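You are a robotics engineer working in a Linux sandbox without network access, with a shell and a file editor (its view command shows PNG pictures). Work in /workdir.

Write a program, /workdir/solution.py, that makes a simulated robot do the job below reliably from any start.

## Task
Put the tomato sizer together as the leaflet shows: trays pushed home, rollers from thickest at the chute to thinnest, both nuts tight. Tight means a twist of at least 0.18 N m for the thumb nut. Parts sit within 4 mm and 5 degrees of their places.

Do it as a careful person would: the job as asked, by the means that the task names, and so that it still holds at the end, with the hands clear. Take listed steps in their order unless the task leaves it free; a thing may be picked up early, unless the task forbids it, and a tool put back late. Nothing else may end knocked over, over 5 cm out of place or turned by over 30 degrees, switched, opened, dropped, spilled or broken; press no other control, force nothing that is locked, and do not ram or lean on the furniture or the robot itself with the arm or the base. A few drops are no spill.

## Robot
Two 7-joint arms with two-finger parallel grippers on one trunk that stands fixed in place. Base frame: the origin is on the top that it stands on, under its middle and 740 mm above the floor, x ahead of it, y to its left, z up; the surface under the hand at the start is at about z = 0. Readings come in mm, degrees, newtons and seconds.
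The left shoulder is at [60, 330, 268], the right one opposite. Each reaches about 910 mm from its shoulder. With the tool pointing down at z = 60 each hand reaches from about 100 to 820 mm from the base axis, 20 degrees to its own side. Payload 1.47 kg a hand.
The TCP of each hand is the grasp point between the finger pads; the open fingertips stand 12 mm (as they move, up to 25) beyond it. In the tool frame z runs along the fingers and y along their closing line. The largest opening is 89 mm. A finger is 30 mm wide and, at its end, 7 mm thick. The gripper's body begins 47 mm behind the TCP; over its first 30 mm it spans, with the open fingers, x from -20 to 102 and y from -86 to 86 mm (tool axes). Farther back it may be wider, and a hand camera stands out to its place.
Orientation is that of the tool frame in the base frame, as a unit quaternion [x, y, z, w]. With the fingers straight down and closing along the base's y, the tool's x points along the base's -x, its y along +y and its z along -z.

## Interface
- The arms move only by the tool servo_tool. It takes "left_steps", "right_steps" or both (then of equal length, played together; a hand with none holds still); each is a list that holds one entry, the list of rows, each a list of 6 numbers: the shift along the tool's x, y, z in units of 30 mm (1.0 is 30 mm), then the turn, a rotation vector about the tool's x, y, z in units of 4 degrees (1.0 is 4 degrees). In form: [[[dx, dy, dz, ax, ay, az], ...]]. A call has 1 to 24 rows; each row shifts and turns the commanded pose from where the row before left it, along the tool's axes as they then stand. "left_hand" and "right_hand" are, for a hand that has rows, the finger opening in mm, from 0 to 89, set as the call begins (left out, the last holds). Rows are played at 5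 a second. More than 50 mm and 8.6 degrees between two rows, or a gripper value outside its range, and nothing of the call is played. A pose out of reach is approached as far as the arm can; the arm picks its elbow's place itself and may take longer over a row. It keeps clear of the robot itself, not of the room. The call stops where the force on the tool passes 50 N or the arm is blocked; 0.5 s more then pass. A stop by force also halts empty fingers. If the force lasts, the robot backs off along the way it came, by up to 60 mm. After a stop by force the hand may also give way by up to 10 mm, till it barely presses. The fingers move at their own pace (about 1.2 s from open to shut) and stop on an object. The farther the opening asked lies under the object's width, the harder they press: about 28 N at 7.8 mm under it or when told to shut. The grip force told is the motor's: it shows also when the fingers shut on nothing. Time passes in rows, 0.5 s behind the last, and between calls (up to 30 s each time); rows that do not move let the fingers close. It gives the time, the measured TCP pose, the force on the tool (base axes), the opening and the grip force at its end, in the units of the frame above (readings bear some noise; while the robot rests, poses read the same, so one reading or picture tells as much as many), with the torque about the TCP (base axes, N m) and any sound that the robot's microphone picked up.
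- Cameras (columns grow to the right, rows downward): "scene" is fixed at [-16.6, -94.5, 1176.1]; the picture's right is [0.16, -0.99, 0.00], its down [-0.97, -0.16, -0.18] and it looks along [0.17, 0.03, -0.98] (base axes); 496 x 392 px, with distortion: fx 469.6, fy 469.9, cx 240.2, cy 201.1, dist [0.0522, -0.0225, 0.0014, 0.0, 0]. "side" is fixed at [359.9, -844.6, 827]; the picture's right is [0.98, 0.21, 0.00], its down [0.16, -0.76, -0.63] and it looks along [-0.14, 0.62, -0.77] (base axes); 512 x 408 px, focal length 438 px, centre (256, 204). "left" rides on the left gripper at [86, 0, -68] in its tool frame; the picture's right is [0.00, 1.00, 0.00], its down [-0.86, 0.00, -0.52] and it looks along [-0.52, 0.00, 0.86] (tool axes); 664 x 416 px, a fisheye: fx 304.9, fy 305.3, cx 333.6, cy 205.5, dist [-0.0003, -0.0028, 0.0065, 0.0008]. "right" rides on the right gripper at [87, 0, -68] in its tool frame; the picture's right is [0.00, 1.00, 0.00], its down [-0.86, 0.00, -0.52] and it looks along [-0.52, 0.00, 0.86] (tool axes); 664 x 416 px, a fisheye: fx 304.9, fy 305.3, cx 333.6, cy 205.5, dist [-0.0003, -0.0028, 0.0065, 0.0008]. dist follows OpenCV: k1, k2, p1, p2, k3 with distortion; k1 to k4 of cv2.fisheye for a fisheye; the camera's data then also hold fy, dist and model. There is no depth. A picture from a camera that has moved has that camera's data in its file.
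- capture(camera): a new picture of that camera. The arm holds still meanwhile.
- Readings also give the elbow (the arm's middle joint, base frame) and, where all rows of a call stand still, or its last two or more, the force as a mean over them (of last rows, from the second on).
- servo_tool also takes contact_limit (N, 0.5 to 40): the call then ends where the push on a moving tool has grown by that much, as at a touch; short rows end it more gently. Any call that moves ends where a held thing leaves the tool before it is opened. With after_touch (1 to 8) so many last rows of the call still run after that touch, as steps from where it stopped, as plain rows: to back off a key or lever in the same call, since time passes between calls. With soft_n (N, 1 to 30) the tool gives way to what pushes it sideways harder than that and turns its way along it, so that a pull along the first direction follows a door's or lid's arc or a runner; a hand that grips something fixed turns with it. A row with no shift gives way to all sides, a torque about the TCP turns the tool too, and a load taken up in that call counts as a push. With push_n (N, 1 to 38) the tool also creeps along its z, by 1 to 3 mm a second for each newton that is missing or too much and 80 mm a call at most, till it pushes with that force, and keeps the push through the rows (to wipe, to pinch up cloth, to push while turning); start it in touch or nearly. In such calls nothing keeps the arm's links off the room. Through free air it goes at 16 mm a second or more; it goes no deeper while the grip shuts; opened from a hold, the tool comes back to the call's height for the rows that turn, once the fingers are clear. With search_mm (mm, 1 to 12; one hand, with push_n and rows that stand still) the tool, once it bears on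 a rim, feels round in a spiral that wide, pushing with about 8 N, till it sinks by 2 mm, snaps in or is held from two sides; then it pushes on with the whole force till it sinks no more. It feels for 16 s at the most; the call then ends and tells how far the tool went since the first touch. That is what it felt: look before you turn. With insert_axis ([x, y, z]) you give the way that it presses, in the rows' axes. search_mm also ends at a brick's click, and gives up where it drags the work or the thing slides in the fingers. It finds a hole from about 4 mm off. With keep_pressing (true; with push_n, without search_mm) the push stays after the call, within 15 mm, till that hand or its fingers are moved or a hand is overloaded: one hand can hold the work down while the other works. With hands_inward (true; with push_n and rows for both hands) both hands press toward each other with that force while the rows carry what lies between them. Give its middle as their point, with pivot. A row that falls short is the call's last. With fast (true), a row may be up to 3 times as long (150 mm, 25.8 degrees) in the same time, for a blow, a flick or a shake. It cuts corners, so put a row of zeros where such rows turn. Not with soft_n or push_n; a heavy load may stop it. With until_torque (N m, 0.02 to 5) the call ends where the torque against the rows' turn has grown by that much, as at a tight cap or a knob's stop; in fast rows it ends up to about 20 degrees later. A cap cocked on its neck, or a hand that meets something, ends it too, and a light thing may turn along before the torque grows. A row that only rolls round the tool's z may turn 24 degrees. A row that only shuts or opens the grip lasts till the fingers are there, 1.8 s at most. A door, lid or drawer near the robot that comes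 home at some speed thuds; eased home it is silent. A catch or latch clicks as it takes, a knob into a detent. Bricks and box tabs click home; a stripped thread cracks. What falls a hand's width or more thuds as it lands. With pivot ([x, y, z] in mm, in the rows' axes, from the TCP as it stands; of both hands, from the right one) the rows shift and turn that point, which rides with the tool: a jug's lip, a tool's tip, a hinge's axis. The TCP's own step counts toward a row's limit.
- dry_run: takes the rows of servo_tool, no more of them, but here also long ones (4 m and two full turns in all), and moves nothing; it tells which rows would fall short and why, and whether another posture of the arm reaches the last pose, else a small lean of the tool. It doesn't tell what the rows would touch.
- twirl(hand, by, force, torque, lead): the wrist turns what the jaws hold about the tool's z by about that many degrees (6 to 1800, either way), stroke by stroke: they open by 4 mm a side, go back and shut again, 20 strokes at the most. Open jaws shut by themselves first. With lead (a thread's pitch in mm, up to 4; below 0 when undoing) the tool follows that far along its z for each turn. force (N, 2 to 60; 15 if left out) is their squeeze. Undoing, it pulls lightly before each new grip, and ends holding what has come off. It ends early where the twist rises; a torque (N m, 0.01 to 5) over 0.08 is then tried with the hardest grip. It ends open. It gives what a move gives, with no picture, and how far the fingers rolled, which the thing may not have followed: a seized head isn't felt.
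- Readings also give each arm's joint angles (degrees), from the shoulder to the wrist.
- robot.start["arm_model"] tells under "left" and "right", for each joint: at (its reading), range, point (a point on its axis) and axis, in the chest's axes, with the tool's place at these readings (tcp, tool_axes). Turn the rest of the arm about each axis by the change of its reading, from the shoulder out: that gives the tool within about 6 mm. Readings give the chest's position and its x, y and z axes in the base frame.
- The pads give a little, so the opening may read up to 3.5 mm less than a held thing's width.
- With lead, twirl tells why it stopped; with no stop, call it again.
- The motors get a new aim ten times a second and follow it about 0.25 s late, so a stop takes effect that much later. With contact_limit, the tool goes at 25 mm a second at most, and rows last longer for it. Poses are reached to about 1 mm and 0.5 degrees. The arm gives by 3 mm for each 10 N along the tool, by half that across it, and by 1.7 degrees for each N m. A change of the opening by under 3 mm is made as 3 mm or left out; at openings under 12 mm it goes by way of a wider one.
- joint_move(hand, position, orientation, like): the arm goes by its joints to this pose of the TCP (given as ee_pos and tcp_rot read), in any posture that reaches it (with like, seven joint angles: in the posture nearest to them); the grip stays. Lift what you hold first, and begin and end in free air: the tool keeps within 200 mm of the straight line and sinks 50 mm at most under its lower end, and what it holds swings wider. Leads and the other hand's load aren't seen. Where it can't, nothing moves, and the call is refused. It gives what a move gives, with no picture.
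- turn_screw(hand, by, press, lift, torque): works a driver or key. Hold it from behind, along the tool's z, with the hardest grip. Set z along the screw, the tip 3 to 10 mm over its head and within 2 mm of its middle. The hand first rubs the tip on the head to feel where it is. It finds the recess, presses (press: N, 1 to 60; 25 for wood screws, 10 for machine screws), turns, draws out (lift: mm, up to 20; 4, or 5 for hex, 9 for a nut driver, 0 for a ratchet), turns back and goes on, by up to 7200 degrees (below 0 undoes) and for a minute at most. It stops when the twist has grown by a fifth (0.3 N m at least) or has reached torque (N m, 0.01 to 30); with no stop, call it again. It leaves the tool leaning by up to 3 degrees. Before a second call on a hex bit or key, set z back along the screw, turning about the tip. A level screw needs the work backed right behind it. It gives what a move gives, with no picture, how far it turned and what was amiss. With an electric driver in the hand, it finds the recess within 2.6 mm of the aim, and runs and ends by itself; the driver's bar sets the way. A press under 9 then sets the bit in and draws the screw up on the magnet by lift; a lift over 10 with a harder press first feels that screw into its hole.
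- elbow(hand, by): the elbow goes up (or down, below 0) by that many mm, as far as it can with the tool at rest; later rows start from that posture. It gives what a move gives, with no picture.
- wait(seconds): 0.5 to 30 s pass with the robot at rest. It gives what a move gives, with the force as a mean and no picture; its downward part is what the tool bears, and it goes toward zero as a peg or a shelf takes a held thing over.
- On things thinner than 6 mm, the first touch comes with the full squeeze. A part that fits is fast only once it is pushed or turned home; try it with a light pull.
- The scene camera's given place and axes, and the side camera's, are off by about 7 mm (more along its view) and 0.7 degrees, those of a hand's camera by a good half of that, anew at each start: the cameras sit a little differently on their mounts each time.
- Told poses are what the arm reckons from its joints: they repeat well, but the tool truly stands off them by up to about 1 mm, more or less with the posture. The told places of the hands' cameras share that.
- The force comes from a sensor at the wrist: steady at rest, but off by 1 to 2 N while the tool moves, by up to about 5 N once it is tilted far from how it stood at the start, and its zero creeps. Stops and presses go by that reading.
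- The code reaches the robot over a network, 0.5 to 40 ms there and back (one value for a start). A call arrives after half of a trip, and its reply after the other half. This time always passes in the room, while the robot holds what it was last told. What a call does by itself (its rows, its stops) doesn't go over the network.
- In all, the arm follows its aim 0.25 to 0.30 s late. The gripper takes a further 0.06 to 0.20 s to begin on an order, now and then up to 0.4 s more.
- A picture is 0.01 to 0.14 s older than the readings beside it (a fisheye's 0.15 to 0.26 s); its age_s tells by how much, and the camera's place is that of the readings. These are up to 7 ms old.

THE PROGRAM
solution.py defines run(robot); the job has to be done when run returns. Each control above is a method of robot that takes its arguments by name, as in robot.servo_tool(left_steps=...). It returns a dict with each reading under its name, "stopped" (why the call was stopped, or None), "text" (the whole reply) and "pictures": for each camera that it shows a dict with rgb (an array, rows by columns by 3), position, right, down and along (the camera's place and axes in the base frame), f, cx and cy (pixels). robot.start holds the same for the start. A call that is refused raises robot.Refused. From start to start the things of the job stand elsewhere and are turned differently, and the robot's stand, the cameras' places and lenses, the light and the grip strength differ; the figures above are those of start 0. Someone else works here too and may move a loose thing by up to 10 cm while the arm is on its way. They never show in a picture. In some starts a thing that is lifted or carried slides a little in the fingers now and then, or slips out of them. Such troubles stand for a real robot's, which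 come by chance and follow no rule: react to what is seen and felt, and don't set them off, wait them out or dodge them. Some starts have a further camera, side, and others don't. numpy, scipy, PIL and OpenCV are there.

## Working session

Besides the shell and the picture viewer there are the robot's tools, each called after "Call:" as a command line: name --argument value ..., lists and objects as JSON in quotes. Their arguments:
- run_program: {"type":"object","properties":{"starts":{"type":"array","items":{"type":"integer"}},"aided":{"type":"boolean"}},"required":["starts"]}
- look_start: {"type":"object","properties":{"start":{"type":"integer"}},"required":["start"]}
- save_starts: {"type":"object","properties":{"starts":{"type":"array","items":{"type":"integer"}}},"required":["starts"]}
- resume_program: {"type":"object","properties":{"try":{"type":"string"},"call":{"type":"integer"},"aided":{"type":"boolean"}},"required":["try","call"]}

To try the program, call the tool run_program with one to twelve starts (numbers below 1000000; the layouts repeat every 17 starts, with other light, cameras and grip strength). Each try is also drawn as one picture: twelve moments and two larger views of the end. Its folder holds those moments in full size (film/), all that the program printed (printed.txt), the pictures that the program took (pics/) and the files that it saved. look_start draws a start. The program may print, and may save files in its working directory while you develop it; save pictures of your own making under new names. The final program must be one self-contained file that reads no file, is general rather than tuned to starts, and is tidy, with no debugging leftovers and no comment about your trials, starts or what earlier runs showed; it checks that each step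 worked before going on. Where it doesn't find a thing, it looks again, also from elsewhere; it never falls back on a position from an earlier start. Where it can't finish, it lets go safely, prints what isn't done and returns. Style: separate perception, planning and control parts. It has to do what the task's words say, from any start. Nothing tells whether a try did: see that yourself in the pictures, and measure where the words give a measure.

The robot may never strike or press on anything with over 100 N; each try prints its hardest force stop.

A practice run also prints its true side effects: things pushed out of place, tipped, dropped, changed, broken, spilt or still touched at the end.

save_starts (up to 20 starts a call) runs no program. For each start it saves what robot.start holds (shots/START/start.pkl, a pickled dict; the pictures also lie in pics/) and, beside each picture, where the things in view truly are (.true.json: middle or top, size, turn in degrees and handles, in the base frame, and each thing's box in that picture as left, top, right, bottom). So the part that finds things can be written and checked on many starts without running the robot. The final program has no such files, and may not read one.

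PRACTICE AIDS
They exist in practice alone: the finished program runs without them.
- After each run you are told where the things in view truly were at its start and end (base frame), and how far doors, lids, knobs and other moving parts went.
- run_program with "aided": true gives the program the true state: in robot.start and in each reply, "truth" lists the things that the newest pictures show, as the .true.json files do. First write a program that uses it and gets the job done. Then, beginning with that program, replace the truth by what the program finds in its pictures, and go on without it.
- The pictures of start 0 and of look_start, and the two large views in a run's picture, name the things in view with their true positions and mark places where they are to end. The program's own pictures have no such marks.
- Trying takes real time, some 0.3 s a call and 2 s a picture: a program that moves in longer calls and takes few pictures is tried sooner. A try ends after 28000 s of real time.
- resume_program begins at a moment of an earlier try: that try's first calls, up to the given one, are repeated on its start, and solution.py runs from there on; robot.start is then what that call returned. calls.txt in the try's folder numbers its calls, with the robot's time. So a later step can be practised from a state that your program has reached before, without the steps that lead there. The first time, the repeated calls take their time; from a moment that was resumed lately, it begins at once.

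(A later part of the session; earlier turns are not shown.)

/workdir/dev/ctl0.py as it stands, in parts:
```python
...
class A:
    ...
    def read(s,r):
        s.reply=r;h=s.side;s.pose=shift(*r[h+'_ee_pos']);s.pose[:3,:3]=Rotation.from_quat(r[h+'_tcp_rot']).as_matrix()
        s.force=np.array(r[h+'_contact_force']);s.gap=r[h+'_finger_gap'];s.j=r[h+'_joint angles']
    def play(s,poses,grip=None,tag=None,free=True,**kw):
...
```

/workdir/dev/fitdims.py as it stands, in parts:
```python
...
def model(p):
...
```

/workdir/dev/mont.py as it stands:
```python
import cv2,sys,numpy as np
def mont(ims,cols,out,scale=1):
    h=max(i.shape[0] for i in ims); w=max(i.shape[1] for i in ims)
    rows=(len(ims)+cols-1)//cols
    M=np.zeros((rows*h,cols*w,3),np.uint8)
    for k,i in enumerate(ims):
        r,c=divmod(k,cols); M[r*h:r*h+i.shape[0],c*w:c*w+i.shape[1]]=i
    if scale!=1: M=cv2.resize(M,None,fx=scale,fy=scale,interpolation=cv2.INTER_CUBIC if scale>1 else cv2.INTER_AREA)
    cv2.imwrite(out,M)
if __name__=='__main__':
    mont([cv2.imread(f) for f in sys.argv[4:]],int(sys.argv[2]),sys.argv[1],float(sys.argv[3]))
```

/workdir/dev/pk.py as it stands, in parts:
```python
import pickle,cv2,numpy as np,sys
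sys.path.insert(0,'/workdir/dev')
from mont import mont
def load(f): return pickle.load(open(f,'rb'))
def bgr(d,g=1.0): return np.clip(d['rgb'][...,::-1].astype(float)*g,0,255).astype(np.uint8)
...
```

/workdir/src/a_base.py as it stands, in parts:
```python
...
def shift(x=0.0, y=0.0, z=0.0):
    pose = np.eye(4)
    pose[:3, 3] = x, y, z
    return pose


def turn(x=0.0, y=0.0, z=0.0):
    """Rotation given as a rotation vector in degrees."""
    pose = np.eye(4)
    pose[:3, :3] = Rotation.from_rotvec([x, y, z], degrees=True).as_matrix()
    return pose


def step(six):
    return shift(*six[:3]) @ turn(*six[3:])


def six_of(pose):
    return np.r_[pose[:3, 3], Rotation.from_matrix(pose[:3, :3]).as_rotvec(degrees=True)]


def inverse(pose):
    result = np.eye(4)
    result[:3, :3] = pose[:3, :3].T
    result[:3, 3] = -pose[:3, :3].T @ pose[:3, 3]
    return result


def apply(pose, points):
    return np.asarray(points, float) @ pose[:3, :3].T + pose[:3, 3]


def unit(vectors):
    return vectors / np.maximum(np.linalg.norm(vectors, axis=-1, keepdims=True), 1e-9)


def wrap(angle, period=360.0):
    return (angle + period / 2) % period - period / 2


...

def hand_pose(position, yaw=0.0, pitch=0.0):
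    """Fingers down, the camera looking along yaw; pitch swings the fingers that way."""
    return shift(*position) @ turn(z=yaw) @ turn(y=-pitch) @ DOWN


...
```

View /workdir/v/a.png

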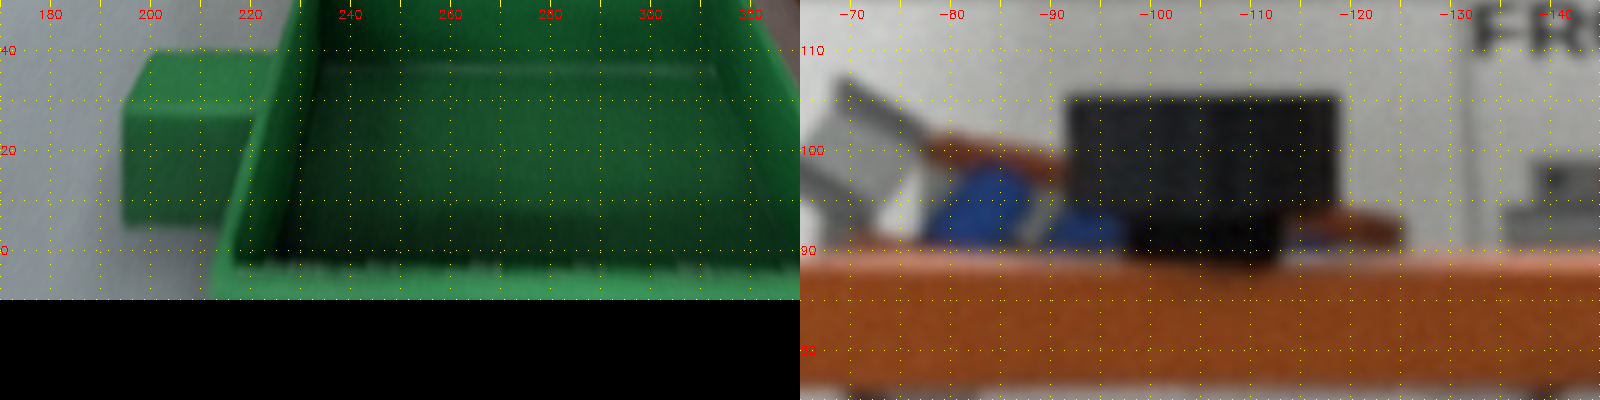

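```bash
cd /workdir; cat > src/b_models.py <<'E'


# =============================================================================
# Models
# =============================================================================
# The sizer's own axes: origin on the table between the studs, x from the front
# wall to the back wall, y toward the chute. A part's own axes: x along it, z up,
# origin in the middle of its underside (of a roller: on its axis).

WALL_INNER, WALL_OUTER, WALL_HALF, WALL_TOP = 44.0, 60.0, 125.0, 78.0
PLATE_TOP, RAIL_TOP, LINTEL, BAY_EDGE = 4.0, 12.0, 40.0, 86.0
NOTCHES, NOTCH_HALF, AXLE_HEIGHT = (84.0, 28.0, -28.0, -84.0), 6.9, 70.0
BAYS, RAILS = (58.0, 0.0, -58.0), (87.0, 29.0, -29.0, -87.0)
STUD_X, STUD_TOP, PIN_Y, PIN_TOP = 52.0, 98.0, 110.0, 86.0
TRAY_HALF, TAB_LENGTH, ROLLER_HALF, BAR_HEIGHT, NUT_HEIGHT = 52.0, 30.0, 42.0, 12.0, 17.0
RACK_HEIGHT = 30.0
HUES = {"red": (0, 10), "orange": (21, 9), "yellow": (45, 12), "green": (136, 22), "blue": (220, 16)}


def box(x, y, z):
    return np.array([sorted(x), sorted(y), sorted(z)], float).T


def box_points(bounds, spacing):
    """Points on the faces of a box."""
    counts = np.ceil((bounds[1] - bounds[0]) / spacing).astype(int) + 1
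    grid = np.array(list(itertools.product(*map(np.linspace, bounds[0], bounds[1], counts))))
    return grid[(np.isclose(grid, bounds[0]) | np.isclose(grid, bounds[1])).any(axis=1)]


def crossing(eye, points, boxes, margin=0.3):
    """Where the rays from eye (0) through points (1) enter and leave each box."""
    rays = points - eye
    rays = np.where(np.abs(rays) < 1e-9, 1e-9, rays)[:, None]
    near, far = (boxes[:, 0] + margin - eye) / rays, (boxes[:, 1] - margin - eye) / rays
    return np.minimum(near, far).max(axis=2), np.maximum(near, far).min(axis=2)


def edge(start, end, spacing, *vectors):
    """Samples of a straight edge: rows of point, direction and the given vectors."""
    start, end = np.array(start, float), np.array(end, float)
    count = max(1, round(np.linalg.norm(end - start) / spacing))
    return [[start + (end - start) * (k + 0.5) / count, unit(end - start), *vectors]
            for k in range(count)]


def prism(section, low, high, spacing, pose=np.eye(4)):
    """Edge samples of an upright convex prism, with the normals of the two faces at each."""
    rows, up = [], np.array([0.0, 0.0, 1.0])
    following = np.roll(section, -1, axis=0)
    normals = unit(np.cross(np.c_[following - section, np.zeros(len(section))], up))
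    for k, (a, b) in enumerate(zip(section, following)):
        rows += edge([*a, low], [*b, low], spacing, normals[k], -up)
        rows += edge([*a, high], [*b, high], spacing, normals[k], up)
        rows += edge([*a, low], [*a, high], spacing, normals[k], normals[k - 1])
    return np.array(rows) @ pose[:3, :3].T + np.array([1, 0, 0, 0])[:, None] * pose[:3, 3]


def circle(radius, count=40):
    angles = np.linspace(0, 2 * np.pi, count, endpoint=False)
    return radius * np.c_[np.cos(angles), np.sin(angles)]


def rectangle(x, y):
    return np.array([[x[0], y[0]], [x[1], y[0]], [x[1], y[1]], [x[0], y[1]]], float)


def rounded(half_x, half_y, radius):
    arc = circle(radius, 12) @ turn(z=15)[:2, :2].T
    return arc + np.sign(arc) * [half_x - radius, half_y - radius]


@dataclass(eq=False)
class Kind:
    """Shape and colour of a loose part."""
    name: str
    family: str
    colour: str
    samples: np.ndarray
    boxes: np.ndarray
    width: float
    holes: tuple = ()

    def edges(self, eye):
        """The outline seen from eye: points, directions, and directions into the part."""
        points, along, first, second = self.samples.transpose(1, 0, 2)
        sight = eye - points
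        keep = (first * sight).sum(axis=1) * (second * sight).sum(axis=1) < 0
        if len(self.boxes) > 1:
            enter, leave = crossing(eye, points, self.boxes, margin=1.5)
            keep &= ~(enter < leave).any(axis=1)
        return points[keep], along[keep], -(first + second)[keep]

    @property
    def middle(self):
        return self.boxes[0].mean(axis=0)


def tray_kind(colour):
    tab = (-TRAY_HALF - TAB_LENGTH, -TRAY_HALF)
    samples = np.vstack([prism(rounded(TRAY_HALF, 25, 3), 0, 34, 4),
                         prism(rectangle(tab, (-5, 5)), 6, 28, 3)])
    boxes = [box((-TRAY_HALF, TRAY_HALF), (-25, 25), (0, 34)), box(tab, (-5, 5), (6, 28))]
    return Kind(f"{colour} tray", "tray", colour, samples, np.array(boxes), 50.0)


def roller_kind(name, diameter):
    r = diameter / 2
    samples = prism(circle(r), -ROLLER_HALF, ROLLER_HALF, 4, turn(y=90))
    return Kind(f"{name} roller", "roller", "blue", samples,
                np.array([box((-ROLLER_HALF, ROLLER_HALF), (-r, r), (-r, r))]), diameter)


TRAYS = [tray_kind(colour) for colour in ("green", "yellow", "red")]
ROLLERS = [roller_kind(*entry) for entry in
           (("thickest", 40.0), ("thick", 34.0), ("thin", 28.0), ("thinnest", 22.0))]
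BAR = Kind("keeper bar", "bar", "orange", prism(rectangle((-125, 125), (-8, 8)), 0, BAR_HEIGHT, 3),
           np.array([box((-125, 125), (-8, 8), (0, BAR_HEIGHT))]), 16.0,
           holes=((-PIN_Y, 3.0), (0.0, 3.5), (PIN_Y, 3.0)))
NUT = Kind("thumb nut", "nut", "black", prism(circle(13.7), 5, NUT_HEIGHT, 3),
           np.array([box((-14, 14), (-14, 14), (0, NUT_HEIGHT))]), 28.0, holes=((0.0, 3.0),))


class Wireframe:
    """Fixed edges, each with the direction toward its brighter side."""

    def __init__(self, rows, boxes=()):
        self.points, self.along, self.brighter = np.array(rows, float).transpose(1, 0, 2)
        self.boxes = np.array(boxes).reshape(-1, 2, 3)

    def edges(self, eye):
        enter, leave = crossing(eye, self.points, self.boxes)
        keep = ~((enter < leave) & (enter < 1) & (leave > 0)).any(axis=1)
        return self.points[keep], self.along[keep], self.brighter[keep]


def wall_tops():
    """The stretches in y of the flat wall tops between the notches."""
    ends = sorted([-WALL_HALF, WALL_HALF] + [y + s * NOTCH_HALF for y in NOTCHES for s in (-1, 1)])
    return list(zip(ends[::2], ends[1::2]))


CHUTE = [box((-42, 42), (128, 150), (PLATE_TOP, 120)), box((-42, 42), (150, 177), (95, 134))]
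WALLS = [box((s * WALL_INNER, s * WALL_OUTER), (-WALL_HALF, WALL_HALF), (PLATE_TOP, WALL_TOP))
         for s in (-1, 1)]


def sizer_wireframe(covers=()):
    """The sizer's edges; covers are the boxes of the parts that are on it."""
    x_axis, y_axis, z_axis = np.eye(3)
    rows, boxes = [], CHUTE + list(covers)
    for s in (-1, 1):
        inner, outer = s * WALL_INNER, s * WALL_OUTER
        boxes.append(box((inner, outer), (-WALL_HALF, WALL_HALF), (PLATE_TOP, AXLE_HEIGHT - 4)))
        for low, high in wall_tops():
            rows += edge((inner, low + 2, WALL_TOP), (inner, high - 2, WALL_TOP), 6, s * x_axis)
            rows += edge((outer, low + 2, WALL_TOP), (outer, high - 2, WALL_TOP), 6, -s * x_axis)
            rows += edge((inner + 2 * s, low, WALL_TOP), (outer - 2 * s, low, WALL_TOP), 4, y_axis)
            rows += edge((inner + 2 * s, high, WALL_TOP), (outer - 2 * s, high, WALL_TOP), 4, -y_axis)
            boxes.append(box((inner, outer), (low, high), (PLATE_TOP, WALL_TOP)))
        rows += edge((-WALL_OUTER, s * BAY_EDGE, PLATE_TOP + 3), (-WALL_OUTER, s * BAY_EDGE, LINTEL - 2),
                     4, s * y_axis)
        for y in RAILS:
            rows += edge((-40, y + 3 * s, RAIL_TOP), (40, y + 3 * s, RAIL_TOP), 10, -s * y_axis)
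    rows += edge((-WALL_OUTER, -BAY_EDGE + 4, LINTEL), (-WALL_OUTER, BAY_EDGE - 4, LINTEL), 6, z_axis)
    rows += edge((WALL_INNER, -120, PLATE_TOP), (WALL_INNER, 120, PLATE_TOP), 12, z_axis)
    return Wireframe(rows, boxes)


def tip_reach(gap):
    """How far the fingertips stand beyond the TCP at an opening."""
    return float(np.interp(gap, [0, 10, 28, 40, 60, 75, 89], [24.2, 25.0, 24.9, 24.0, 21.1, 17.4, 12.2]))


def finger_boxes(gap):
    half, tip = gap / 2, tip_reach(gap)
    return [part for s in (-1, 1) for part in (
        box((-15, 15), (s * half, s * (half + 7)), (tip - 17, tip)),
        box((-15, 15), (s * half, s * (half + 9)), (tip - 38, tip - 17)))]


def gripper_boxes(gap):
    """The gripper in its tool axes: fingers, links, body, camera."""
    half, tip, knee = gap / 2, tip_reach(gap), 57 + 0.33 * gap
    boxes = finger_boxes(gap)
    for s in (-1, 1):
        boxes += [box((-14, 14), (s * half * 0.9, s * (half + 17)), (tip - 52, tip - 38)),
                  box((-10, 10), (s * half * 0.8, s * (half + knee + 17) / 2), (tip - 64, tip - 48)),
                  box((-8, 8), (s * 30, s * knee), (tip - 100, tip - 60))]
    return boxes + [box((-25, 27), (-54, 54), (-100, -49)), box((-36, 38), (-52, 52), (-200, -100)),
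                    box((-60, -34), (-22, 22), (-124, -77)), box((74, 109), (-16, 16), (-101, -58)),
                    box((34, 80), (-6, 6), (-128, -88))]


def finger_wireframe(gap, far=-13.6, end=10.6, near_end=10.6, thin=7.0, thick=8.4):
    """The outline of the open fingers as the hand's own camera sees it."""
    x_axis, y_axis, z_axis = np.eye(3)
    rows = []
    for s in (-1, 1):
        pad = s * gap / 2
        rows += edge((far, pad, -22), (far, pad, 6), 2, -x_axis)
        rows += edge((-10, pad, end), (10, pad, end), 2, z_axis)
        rows += edge((15, pad + s * 2.6, near_end), (15, pad + s * 6, near_end), 0.6, z_axis)
        rows += edge((15, pad + s * thin, -3), (15, pad + s * thin, 9), 1.5, s * y_axis)
        rows += edge((15, pad + s * thick, -24), (15, pad + s * thick, -9), 1.5, s * y_axis)
    return Wireframe(rows)
E
cat > src/c_see.py <<'E'


# =============================================================================
# Perception
# =============================================================================

class View:
    """One picture and its camera. mount corrects the told pose of the camera."""

    def __init__(self, picture, tool=None, gap=None, mount=np.eye(4)):
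        self.picture, self.tool, self.gap, self.mount = picture, tool, gap, mount
        self.told = shift(*picture["position"])
        axes = np.array([picture["right"], picture["down"], picture["along"]], float).T
        self.told[:3, :3] = Rotation.from_matrix(axes).as_matrix()
        self.focal = np.array([picture["f"], picture.get("fy", picture["f"])])
        self.centre = np.array([picture["cx"], picture["cy"]])
        rgb = picture["rgb"].astype(np.float32)
        plain = rgb[(rgb.min(axis=2) > 30) & (rgb.max(axis=2) < 240)]
        self.rgb = cv2.GaussianBlur(rgb / np.median(plain / plain.mean(axis=1)[:, None], axis=0), (0, 0), 0.7)
        self.grey = self.rgb.mean(axis=2)
        self.level = float(np.median(plain))
        self.hsv = cv2.cvtColor(self.rgb, cv2.COLOR_RGB2HSV)
        self._cache = {}

    @property
    def pose(self):
        return self.told @ self.mount

    def pixels(self, points):
        """Projects points that are given in the camera's axes."""
        k = self.picture.get("dist")
        if self.picture.get("model") == "fisheye":
            radius = np.maximum(np.linalg.norm(points[..., :2], axis=-1), 1e-9)
            t = np.minimum(np.arctan2(radius, points[..., 2]), 1.5)
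            bent = t * (1 + k[0] * t ** 2 + k[1] * t ** 4 + k[2] * t ** 6 + k[3] * t ** 8)
            return self.centre + self.focal * points[..., :2] * (bent / radius)[..., None]
        flat = points[..., :2] / np.maximum(points[..., 2:], 1e-3)
        if k is not None:
            r2 = np.minimum((flat ** 2).sum(axis=-1, keepdims=True), 1.0)
            flat = flat * (1 + k[0] * r2 + k[1] * r2 ** 2)
        return self.centre + self.focal * flat

    def project(self, points):
        return self.pixels(apply(inverse(self.pose), points))

    @staticmethod
    def sample(image, pixels):
        """Image values at a two-dimensional array of pixel positions; zero outside."""
        return cv2.remap(image, pixels.astype(np.float32), None, cv2.INTER_LINEAR)

    def plan(self, image, grid):
        """The image as it falls on the points of a level grid."""
        return self.sample(image, self.project(grid))

    def usable(self, fingers=False):
        """1 where the picture shows the room: inside the lens's circle and not on the gripper."""
        if ("usable", fingers) not in self._cache:
            mask = np.zeros(self.grey.shape, np.float32)
            mask[3:-3, 3:-3] = 1
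            if self.tool is not None:
                rows, columns = np.indices(mask.shape)
                mask[np.hypot(columns - self.centre[0], rows - self.centre[1]) > 1.08 * self.focal[0]] = 0
                if not fingers:
                    for bounds in gripper_boxes(self.gap)[:-4]:
                        corners = self.project(apply(self.tool, box_points(bounds, 25)))
                        hull = cv2.convexHull(np.round(corners).astype(np.int32))
                        cv2.fillConvexPoly(mask, hull, 0)
                    mask = cv2.erode(mask, np.ones((5, 5)))
            self._cache["usable", fingers] = mask
        return self._cache["usable", fingers]

    def mask(self, colour):
        """1 where the picture has that colour."""
        if colour not in self._cache:
            hue, saturation, value = cv2.split(self.hsv)
            if colour == "black":
                around = cv2.blur(cv2.morphologyEx(self.grey, cv2.MORPH_CLOSE, np.ones((101, 101))), (31, 31))
                found = (value < 0.55 * np.minimum(around, 1.15 * self.level)) & (saturation < 0.4)
            else:
                middle, spread = HUES[colour]
                found = (np.abs(wrap(hue - middle)) < spread) & (saturation > 0.36) & (value * saturation > 9)
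            self._cache[colour] = found.astype(np.float32)
        return self._cache[colour]

    def channel(self, colour):
        """An image that steps up from the background onto a thing of that colour."""
        if colour is None:
            return self.grey
        if colour == "black":
            return -self.hsv[..., 2]
        pure = cv2.cvtColor(np.float32([[[HUES[colour][0], 1, 1]]]), cv2.COLOR_HSV2RGB)[0, 0]
        return self.rgb @ unit(pure - pure.mean())


@dataclass
class Term:
    """A model seen in a view. place maps the unknowns to its pose in the camera's axes."""
    view: View
    model: object
    place: object
    colour: str = None
    fingers: bool = False

    def match(self, unknowns, reach):
        """Looks across each model edge for the nearest clear edge in the picture."""
        view, pose = self.view, self.place(unknowns)
        points, along, inward = self.model.edges(inverse(pose)[:3, 3])
        spot = view.pixels(apply(pose, points))
        tangent = unit(view.pixels(apply(pose, points + 0.2 * along)) - spot)
        normal = tangent[:, ::-1] * [1, -1]
        normal *= np.sign(((view.pixels(apply(pose, points + 0.2 * inward)) - spot) * normal).sum(axis=1))[:, None]
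        self.total, self.expected = max(len(points), 1), 0
        self.points, self.spot, self.normal, self.weight = points[:0], spot[:0], normal[:0], np.zeros(0)
        if not len(points):
            return
        seen = view.sample(view.usable(self.fingers), spot[:, None])[:, 0] > 0.99
        self.expected = int(seen.sum())
        if not seen.any():
            return
        points, spot, tangent, normal = points[seen], spot[seen], tangent[seen], normal[seen]
        offsets = np.arange(-reach - 1.5, reach + 1.6, 0.5)
        across = spot[:, None] + offsets[:, None] * normal[:, None]
        image = view.channel(self.colour)
        profile = sum(view.sample(image, across + k * tangent[:, None]) for k in (-1, 0, 1)) / 3
        slope = (profile[:, 4:] - profile[:, :-4]) / 2
        offsets, across = offsets[2:-2], across[:, 2:-2]
        score = slope * np.exp(-offsets ** 2 / (6 * reach ** 2))
        score[:, 1:-1] *= (slope[:, 1:-1] >= slope[:, 2:]) & (slope[:, 1:-1] >= slope[:, :-2])
        if self.colour:
            mask = view.mask(self.colour)
            score *= view.sample(mask, across + 2.5 * normal[:, None]) > 0.5
            score *= view.sample(mask, across - 3.0 * normal[:, None]) < 0.5
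        if not self.fingers:
            score *= view.sample(view.usable(), across) > 0.99
        best, rows = score[:, 1:-1].argmax(axis=1) + 1, np.arange(len(points))
        before, peak, after = (slope[rows, best + k] for k in (-1, 0, 1))
        offset = offsets[best] + 0.25 * np.clip((after - before) / np.maximum(2 * peak - before - after, 1e-6), -1, 1)
        found = score[rows, best] > 1.5
        self.points, self.normal = points[found], normal[found]
        self.spot = (spot + offset[:, None] * normal)[found]
        self.weight = np.minimum(peak[found] / 7, 1.0)

    def errors(self, unknowns):
        spot = self.view.pixels(apply(self.place(unknowns), self.points))
        return ((spot - self.spot) * self.normal).sum(axis=1)

    def support(self, unknowns, tolerance=1.3):
        """The share of the visible edges that the picture confirms."""
        return float((np.abs(self.errors(unknowns)) < tolerance).sum() / max(self.expected, 8))


def fit(terms, spread, reaches):
    """Robust least squares on edge distances; spread is each unknown's prior deviation."""
    spread = np.array(spread, float)
    unknowns, free = np.zeros(len(spread)), np.flatnonzero(spread)
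    prior = np.diag(spread[free] ** -2)
    nudges = 1e-3 * np.eye(len(spread))[free]

    def errors(values):
        return np.concatenate([term.errors(values) for term in terms])

    for reach in reaches:
        for term in terms:
            term.match(unknowns, reach)
        trust = np.concatenate([term.weight for term in terms]) ** 2
        now = errors(unknowns)
        slopes = np.array([errors(unknowns + nudge) - now for nudge in nudges]).T / 1e-3
        for _ in range(3):
            weighted = slopes.T * trust / (1 + (3 * now / reach) ** 2)
            change = np.linalg.solve(weighted @ slopes + prior, weighted @ now + prior @ unknowns[free])
            unknowns[free] -= change
            now = now - slopes @ change
    return unknowns
E
cat src/a_base.py src/b_models.py src/c_see.py > dev/sol.py
cat > dev/t.py <<'E'
import sys,glob,json,time; sys.path.insert(0,'/workdir/dev')
from pk import load,mont,bgr
from sol import *
np.set_printoptions(precision=2,suppress=True,linewidth=220)
def toolof(r,h):
    T=shift(*r[h+'_ee_pos']);T[:3,:3]=Rotation.from_quat(r[h+'_tcp_rot']).as_matrix();return T
def V(f,h=None,mount=np.eye(4)):
    d=load(f);r=d['reply']
    if h is None: h=min(('left','right'),key=lambda h:np.linalg.norm(np.array(r[h+'_ee_pos'])-d['position']))
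    v=View(d,toolof(r,h),r[h+'_finger_gap'],mount);v.side=h;return v
def draw(v,items,sc=2,g=1.3,mask=True):
    im=bgr(v.picture,g)
    if mask: im[v.usable()<.5]//=2;im[v.usable()<.5]+=np.uint8([40,0,40])
    im=cv2.resize(im,None,fx=sc,fy=sc,interpolation=cv2.INTER_CUBIC)
    for m,T in items:
        P=m.edges((inverse(T)@v.pose)[:3,3])[0]
        for p in v.project(apply(T,P)): cv2.circle(im,tuple((np.clip((p+.5)*sc-.5,-99,9999)*16).astype(int).tolist()),16,(255,255,0) if getattr(m,'colour','')!='blue' else (0,255,255),-1,shift=4)
    return np.ascontiguousarray(im[::-1,::-1])
E
cat > dev/t1.py <<'E'
from t import *
vs=[V(f'runs/004_start0/fr{i}.pkl') for i in range(17) if i!=12]+[V(f'runs/004_start0/fl{i}.pkl') for i in range(5)]
rel=[inverse(v.tool)@v.told for v in vs];M=shift(86.7,0,-68)@turn(z=90)@turn(x=-31.14)
print(np.array([six_of(inverse(M)@r) for r in rel]).std(0),np.array([six_of(inverse(M)@r) for r in rel]).mean(0))
cal=np.load('dev/cal0.npy');W=sizer_wireframe();F=shift(349.5,-105,0)
for mode in(0,1):
    for v in vs:
        if mode: v.told=v.tool@M
        v.mount=step(cal[int(v.side=='left')]);v._cache={}
    def pl(v,k):
        o=6+6*int(v.side=='left');return lambda x:inverse(shift(*x[18+6*k:21+6*k])@v.told@v.mount@step(x[o:o+6])@turn(*x[21+6*k:24+6*k]))@F@step(x[:6])
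    t0=time.time();T=[Term(v,W,pl(v,k)) for k,v in enumerate(vs)]
    x=fit(T,[9,9,9,.01,.01,2]+[5,5,9,1,1,1]*2+[.5,.5,.5,.1,.1,.1]*len(vs),(5,3,2,2))
    print(time.time()-t0,x[:6],cal[0]+x[6:12],cal[1]+x[12:18],'per view',x[18:].reshape(-1,6).std(0));print(np.array([t.support(x) for t in T]))
E
python3 dev/t1.py
```

```text
[0.37 0.32 0.19 0.07 0.04 0.05] [-0.18 -0.04 -0.11 -0.   -0.01 -0.01]
1.2996232509613037 [-0.24  0.01  0.67 -0.   -0.    0.13] [ 4.07 -2.71  0.84 -0.08  0.08  0.06] [-3.71 -0.74 -9.53 -0.59  0.49 -0.37] per view [0.38 0.29 0.17 0.07 0.06 0.05]
[0.89 0.9  0.86 0.84 0.88 0.79 0.89 0.84 0.91 0.97 0.91 0.91 0.88 0.9  0.85 0.86 0.87 0.91 0.96 0.87 0.8 ]
1.2574779987335205 [ 0.24  0.3   0.23 -0.   -0.    0.13] [ 4.07 -2.84  1.2  -0.09  0.07  0.04] [-3.74 -0.54 -8.99 -0.57  0.48 -0.38] per view [0.28 0.24 0.18 0.06 0.05 0.07]
[0.89 0.91 0.86 0.84 0.87 0.79 0.89 0.85 0.91 0.97 0.91 0.92 0.88 0.9  0.85 0.87 0.88 0.91 0.96 0.87 0.8 ]
```

```bash
cd /workdir && ls -la . src dev runs && cat src/a_base.py src/b_models.py
```

```text
.:
total 44
drwxr-xr-x  9 agent agent 4096 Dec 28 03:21 .
drwxr-xr-x 22 root  root  4096 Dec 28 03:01 ..
drwxr-xr-x  2 agent agent 4096 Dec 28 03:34 dev
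drwxr-xr-x  2 agent agent 4096 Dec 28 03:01 pics
drwxr-xr-x 10 agent agent 4096 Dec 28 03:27 runs
drwxr-xr-x 19 agent agent 4096 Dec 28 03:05 shots
-rw-r--r--  1 agent agent 7034 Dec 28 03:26 solution.py
drwxr-xr-x  2 agent agent 4096 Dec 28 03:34 src
drwxr-xr-x  3 agent agent 4096 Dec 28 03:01 start0
drwxr-xr-x  2 agent agent 4096 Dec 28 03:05 v

dev:
total 76
drwxr-xr-x 2 agent agent  4096 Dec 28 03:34 .
drwxr-xr-x 9 agent agent  4096 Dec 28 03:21 ..
-rw-r--r-- 1 agent agent   176 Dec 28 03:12 c0.npy
-rw-r--r-- 1 agent agent   224 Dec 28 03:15 cal0.npy
-rw-r--r-- 1 agent agent  3060 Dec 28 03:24 ctl0.py
-rw-r--r-- 1 agent agent  1751 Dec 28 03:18 ff.py
-rw-r--r-- 1 agent agent  4549 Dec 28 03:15 fitdims.py
-rw-r--r-- 1 agent agent  3101 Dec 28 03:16 lib0.py
-rw-r--r-- 1 agent agent   565 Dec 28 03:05 mont.py
-rw-r--r-- 1 agent agent  2713 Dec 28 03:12 pk.py
-rw-r--r-- 1 agent agent 20734 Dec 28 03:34 sol.py
-rw-r--r-- 1 agent agent  1040 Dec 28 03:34 t.py
-rw-r--r-- 1 agent agent   996 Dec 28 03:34 t1.py

runs:
total 40
drwxr-xr-x 10 agent agent 4096 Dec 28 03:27 .
drwxr-xr-x  9 agent agent 4096 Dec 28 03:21 ..
drwxr-xr-x  4 agent agent 4096 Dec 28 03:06 002_start0
drwxr-xr-x  4 agent agent 4096 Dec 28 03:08 003_start0
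drwxr-xr-x  4 agent agent 4096 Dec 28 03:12 004_start0
drwxr-xr-x  4 agent agent 4096 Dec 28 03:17 005_start0
drwxr-xr-x  4 agent agent 4096 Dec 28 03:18 006_start0
drwxr-xr-x  4 agent agent 4096 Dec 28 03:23 007_start0
drwxr-xr-x  4 agent agent 4096 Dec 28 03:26 008_start0
drwxr-xr-x  4 agent agent 4096 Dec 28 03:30 009_start0

src:
total 36
drwxr-xr-x 2 agent agent 4096 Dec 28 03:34 .
drwxr-xr-x 9 agent agent 4096 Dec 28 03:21 ..
-rw-r--r-- 1 agent agent 2715 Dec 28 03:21 a_base.py
-rw-r--r-- 1 agent agent 9532 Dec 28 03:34 b_models.py
-rw-r--r-- 1 agent agent 8487 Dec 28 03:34 c_see.py
"""Assembles the tomato sizer: trays, rollers, keeper bars, thumb nuts.

Units are mm, degrees and newtons. Poses are 4 x 4 matrices in the base frame.
The file has four parts: geometry and models, perception, planning, control.
"""
import itertools
from dataclasses import dataclass, field

import cv2
import numpy as np
from scipy.spatial.transform import Rotation


# =============================================================================
# Geometry
# =============================================================================

def shift(x=0.0, y=0.0, z=0.0):
    pose = np.eye(4)
    pose[:3, 3] = x, y, z
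    return pose


def turn(x=0.0, y=0.0, z=0.0):
    """Rotation given as a rotation vector in degrees."""
    pose = np.eye(4)
    pose[:3, :3] = Rotation.from_rotvec([x, y, z], degrees=True).as_matrix()
    return pose


def step(six):
    return shift(*six[:3]) @ turn(*six[3:])


def six_of(pose):
    return np.r_[pose[:3, 3], Rotation.from_matrix(pose[:3, :3]).as_rotvec(degrees=True)]


def inverse(pose):
    result = np.eye(4)
    result[:3, :3] = pose[:3, :3].T
    result[:3, 3] = -pose[:3, :3].T @ pose[:3, 3]
    return result


def apply(pose, points):
    return np.asarray(points, float) @ pose[:3, :3].T + pose[:3, 3]


def unit(vectors):
    return vectors / np.maximum(np.linalg.norm(vectors, axis=-1, keepdims=True), 1e-9)


def wrap(angle, period=360.0):
    return (angle + period / 2) % period - period / 2


def bearing(vector):
    return float(np.degrees(np.arctan2(vector[1], vector[0])))


def distance(a, b):
    """Level distance between the origins of two poses."""
    return float(np.linalg.norm(a[:2, 3] - b[:2, 3]))


def slant(pose, axis=2):
    """Angle between one axis of a pose and the vertical."""
    return float(np.degrees(np.arccos(np.clip(pose[2, axis], -1, 1))))


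DOWN = turn(y=180)


def hand_pose(position, yaw=0.0, pitch=0.0):
    """Fingers down, the camera looking along yaw; pitch swings the fingers that way."""
    return shift(*position) @ turn(z=yaw) @ turn(y=-pitch) @ DOWN


def yaw_and_lean(tool):
    """Splits a tool's orientation into turn(z=yaw) @ turn(*lean) @ DOWN."""
    x, y, z, w = Rotation.from_matrix((tool @ DOWN)[:3, :3]).as_quat()
    yaw = wrap(2 * np.degrees(np.arctan2(z, w)))
    return yaw, six_of(turn(z=-yaw) @ tool @ DOWN)[3:5]


def line(start, end, length, angle=8.0):
    """Poses along the straight way from start to end, the start left out."""
    change = six_of(inverse(start) @ end)
    count = max(1, int(np.ceil(max(np.linalg.norm(change[:3]) / length,
                                   np.linalg.norm(change[3:]) / angle))))
    return [start @ step(change * (k + 1) / count) for k in range(count)]


# =============================================================================
# Models
# =============================================================================
# The sizer's own axes: origin on the table between the studs, x from the front
# wall to the back wall, y toward the chute. A part's own axes: x along it, z up,
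# origin in the middle of its underside (of a roller: on its axis).

WALL_INNER, WALL_OUTER, WALL_HALF, WALL_TOP = 44.0, 60.0, 125.0, 78.0
PLATE_TOP, RAIL_TOP, LINTEL, BAY_EDGE = 4.0, 12.0, 40.0, 86.0
NOTCHES, NOTCH_HALF, AXLE_HEIGHT = (84.0, 28.0, -28.0, -84.0), 6.9, 70.0
BAYS, RAILS = (58.0, 0.0, -58.0), (87.0, 29.0, -29.0, -87.0)
STUD_X, STUD_TOP, PIN_Y, PIN_TOP = 52.0, 98.0, 110.0, 86.0
TRAY_HALF, TAB_LENGTH, ROLLER_HALF, BAR_HEIGHT, NUT_HEIGHT = 52.0, 30.0, 42.0, 12.0, 17.0
RACK_HEIGHT = 30.0
HUES = {"red": (0, 10), "orange": (21, 9), "yellow": (45, 12), "green": (136, 22), "blue": (220, 16)}


def box(x, y, z):
    return np.array([sorted(x), sorted(y), sorted(z)], float).T


def box_points(bounds, spacing):
    """Points on the faces of a box."""
    counts = np.ceil((bounds[1] - bounds[0]) / spacing).astype(int) + 1
    grid = np.array(list(itertools.product(*map(np.linspace, bounds[0], bounds[1], counts))))
    return grid[(np.isclose(grid, bounds[0]) | np.isclose(grid, bounds[1])).any(axis=1)]


def crossing(eye, points, boxes, margin=0.3):
    """Where the rays from eye (0) through points (1) enter and leave each box."""
    rays = points - eye
    rays = np.where(np.abs(rays) < 1e-9, 1e-9, rays)[:, None]
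    near, far = (boxes[:, 0] + margin - eye) / rays, (boxes[:, 1] - margin - eye) / rays
    return np.minimum(near, far).max(axis=2), np.maximum(near, far).min(axis=2)


def edge(start, end, spacing, *vectors):
    """Samples of a straight edge: rows of point, direction and the given vectors."""
    start, end = np.array(start, float), np.array(end, float)
    count = max(1, round(np.linalg.norm(end - start) / spacing))
    return [[start + (end - start) * (k + 0.5) / count, unit(end - start), *vectors]
            for k in range(count)]


def prism(section, low, high, spacing, pose=np.eye(4)):
    """Edge samples of an upright convex prism, with the normals of the two faces at each."""
    rows, up = [], np.array([0.0, 0.0, 1.0])
    following = np.roll(section, -1, axis=0)
    normals = unit(np.cross(np.c_[following - section, np.zeros(len(section))], up))
    for k, (a, b) in enumerate(zip(section, following)):
        rows += edge([*a, low], [*b, low], spacing, normals[k], -up)
        rows += edge([*a, high], [*b, high], spacing, normals[k], up)
        rows += edge([*a, low], [*a, high], spacing, normals[k], normals[k - 1])
    return np.array(rows) @ pose[:3, :3].T + np.array([1, 0, 0, 0])[:, None] * pose[:3, 3]


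def circle(radius, count=40):
    angles = np.linspace(0, 2 * np.pi, count, endpoint=False)
    return radius * np.c_[np.cos(angles), np.sin(angles)]


def rectangle(x, y):
    return np.array([[x[0], y[0]], [x[1], y[0]], [x[1], y[1]], [x[0], y[1]]], float)


def rounded(half_x, half_y, radius):
    arc = circle(radius, 12) @ turn(z=15)[:2, :2].T
    return arc + np.sign(arc) * [half_x - radius, half_y - radius]


@dataclass(eq=False)
class Kind:
    """Shape and colour of a loose part."""
    name: str
    family: str
    colour: str
    samples: np.ndarray
    boxes: np.ndarray
    width: float
    holes: tuple = ()

    def edges(self, eye):
        """The outline seen from eye: points, directions, and directions into the part."""
        points, along, first, second = self.samples.transpose(1, 0, 2)
        sight = eye - points
        keep = (first * sight).sum(axis=1) * (second * sight).sum(axis=1) < 0
        if len(self.boxes) > 1:
            enter, leave = crossing(eye, points, self.boxes, margin=1.5)
            keep &= ~(enter < leave).any(axis=1)
        return points[keep], along[keep], -(first + second)[keep]

    @property
    def middle(self):
        return self.boxes[0].mean(axis=0)


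def tray_kind(colour):
    tab = (-TRAY_HALF - TAB_LENGTH, -TRAY_HALF)
    samples = np.vstack([prism(rounded(TRAY_HALF, 25, 3), 0, 34, 4),
                         prism(rectangle(tab, (-5, 5)), 6, 28, 3)])
    boxes = [box((-TRAY_HALF, TRAY_HALF), (-25, 25), (0, 34)), box(tab, (-5, 5), (6, 28))]
    return Kind(f"{colour} tray", "tray", colour, samples, np.array(boxes), 50.0)


def roller_kind(name, diameter):
    r = diameter / 2
    samples = prism(circle(r), -ROLLER_HALF, ROLLER_HALF, 4, turn(y=90))
    return Kind(f"{name} roller", "roller", "blue", samples,
                np.array([box((-ROLLER_HALF, ROLLER_HALF), (-r, r), (-r, r))]), diameter)


TRAYS = [tray_kind(colour) for colour in ("green", "yellow", "red")]
ROLLERS = [roller_kind(*entry) for entry in
           (("thickest", 40.0), ("thick", 34.0), ("thin", 28.0), ("thinnest", 22.0))]
BAR = Kind("keeper bar", "bar", "orange", prism(rectangle((-125, 125), (-8, 8)), 0, BAR_HEIGHT, 3),
           np.array([box((-125, 125), (-8, 8), (0, BAR_HEIGHT))]), 16.0,
           holes=((-PIN_Y, 3.0), (0.0, 3.5), (PIN_Y, 3.0)))
NUT = Kind("thumb nut", "nut", "black", prism(circle(13.7), 5, NUT_HEIGHT, 3),
           np.array([box((-14, 14), (-14, 14), (0, NUT_HEIGHT))]), 28.0, holes=((0.0, 3.0),))


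class Wireframe:
    """Fixed edges, each with the direction toward its brighter side."""

    def __init__(self, rows, boxes=()):
        self.points, self.along, self.brighter = np.array(rows, float).transpose(1, 0, 2)
        self.boxes = np.array(boxes).reshape(-1, 2, 3)

    def edges(self, eye):
        enter, leave = crossing(eye, self.points, self.boxes)
        keep = ~((enter < leave) & (enter < 1) & (leave > 0)).any(axis=1)
        return self.points[keep], self.along[keep], self.brighter[keep]


def wall_tops():
    """The stretches in y of the flat wall tops between the notches."""
    ends = sorted([-WALL_HALF, WALL_HALF] + [y + s * NOTCH_HALF for y in NOTCHES for s in (-1, 1)])
    return list(zip(ends[::2], ends[1::2]))


CHUTE = [box((-42, 42), (128, 150), (PLATE_TOP, 120)), box((-42, 42), (150, 177), (95, 134))]
WALLS = [box((s * WALL_INNER, s * WALL_OUTER), (-WALL_HALF, WALL_HALF), (PLATE_TOP, WALL_TOP))
         for s in (-1, 1)]


def sizer_wireframe(covers=()):
    """The sizer's edges; covers are the boxes of the parts that are on it."""
    x_axis, y_axis, z_axis = np.eye(3)
    rows, boxes = [], CHUTE + list(covers)
    for s in (-1, 1):
        inner, outer = s * WALL_INNER, s * WALL_OUTER
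        boxes.append(box((inner, outer), (-WALL_HALF, WALL_HALF), (PLATE_TOP, AXLE_HEIGHT - 4)))
        for low, high in wall_tops():
            rows += edge((inner, low + 2, WALL_TOP), (inner, high - 2, WALL_TOP), 6, s * x_axis)
            rows += edge((outer, low + 2, WALL_TOP), (outer, high - 2, WALL_TOP), 6, -s * x_axis)
            rows += edge((inner + 2 * s, low, WALL_TOP), (outer - 2 * s, low, WALL_TOP), 4, y_axis)
            rows += edge((inner + 2 * s, high, WALL_TOP), (outer - 2 * s, high, WALL_TOP), 4, -y_axis)
            boxes.append(box((inner, outer), (low, high), (PLATE_TOP, WALL_TOP)))
        rows += edge((-WALL_OUTER, s * BAY_EDGE, PLATE_TOP + 3), (-WALL_OUTER, s * BAY_EDGE, LINTEL - 2),
                     4, s * y_axis)
        for y in RAILS:
            rows += edge((-40, y + 3 * s, RAIL_TOP), (40, y + 3 * s, RAIL_TOP), 10, -s * y_axis)
    rows += edge((-WALL_OUTER, -BAY_EDGE + 4, LINTEL), (-WALL_OUTER, BAY_EDGE - 4, LINTEL), 6, z_axis)
    rows += edge((WALL_INNER, -120, PLATE_TOP), (WALL_INNER, 120, PLATE_TOP), 12, z_axis)
    return Wireframe(rows, boxes)


def tip_reach(gap):
    """How far the fingertips stand beyond the TCP at an opening."""
    return float(np.interp(gap, [0, 10, 28, 40, 60, 75, 89], [24.2, 25.0, 24.9, 24.0, 21.1, 17.4, 12.2]))


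def finger_boxes(gap):
    half, tip = gap / 2, tip_reach(gap)
    return [part for s in (-1, 1) for part in (
        box((-15, 15), (s * half, s * (half + 7)), (tip - 17, tip)),
        box((-15, 15), (s * half, s * (half + 9)), (tip - 38, tip - 17)))]


def gripper_boxes(gap):
    """The gripper in its tool axes: fingers, links, body, camera."""
    half, tip, knee = gap / 2, tip_reach(gap), 57 + 0.33 * gap
    boxes = finger_boxes(gap)
    for s in (-1, 1):
        boxes += [box((-14, 14), (s * half * 0.9, s * (half + 17)), (tip - 52, tip - 38)),
                  box((-10, 10), (s * half * 0.8, s * (half + knee + 17) / 2), (tip - 64, tip - 48)),
                  box((-8, 8), (s * 30, s * knee), (tip - 100, tip - 60))]
    return boxes + [box((-25, 27), (-54, 54), (-100, -49)), box((-36, 38), (-52, 52), (-200, -100)),
                    box((-60, -34), (-22, 22), (-124, -77)), box((74, 109), (-16, 16), (-101, -58)),
                    box((34, 80), (-6, 6), (-128, -88))]


def finger_wireframe(gap, far=-13.6, end=10.6, near_end=10.6, thin=7.0, thick=8.4):
    """The outline of the open fingers as the hand's own camera sees it."""
    x_axis, y_axis, z_axis = np.eye(3)
    rows = []
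    for s in (-1, 1):
        pad = s * gap / 2
        rows += edge((far, pad, -22), (far, pad, 6), 2, -x_axis)
        rows += edge((-10, pad, end), (10, pad, end), 2, z_axis)
        rows += edge((15, pad + s * 2.6, near_end), (15, pad + s * 6, near_end), 0.6, z_axis)
        rows += edge((15, pad + s * thin, -3), (15, pad + s * thin, 9), 1.5, s * y_axis)
        rows += edge((15, pad + s * thick, -24), (15, pad + s * thick, -9), 1.5, s * y_axis)
    return Wireframe(rows)
```

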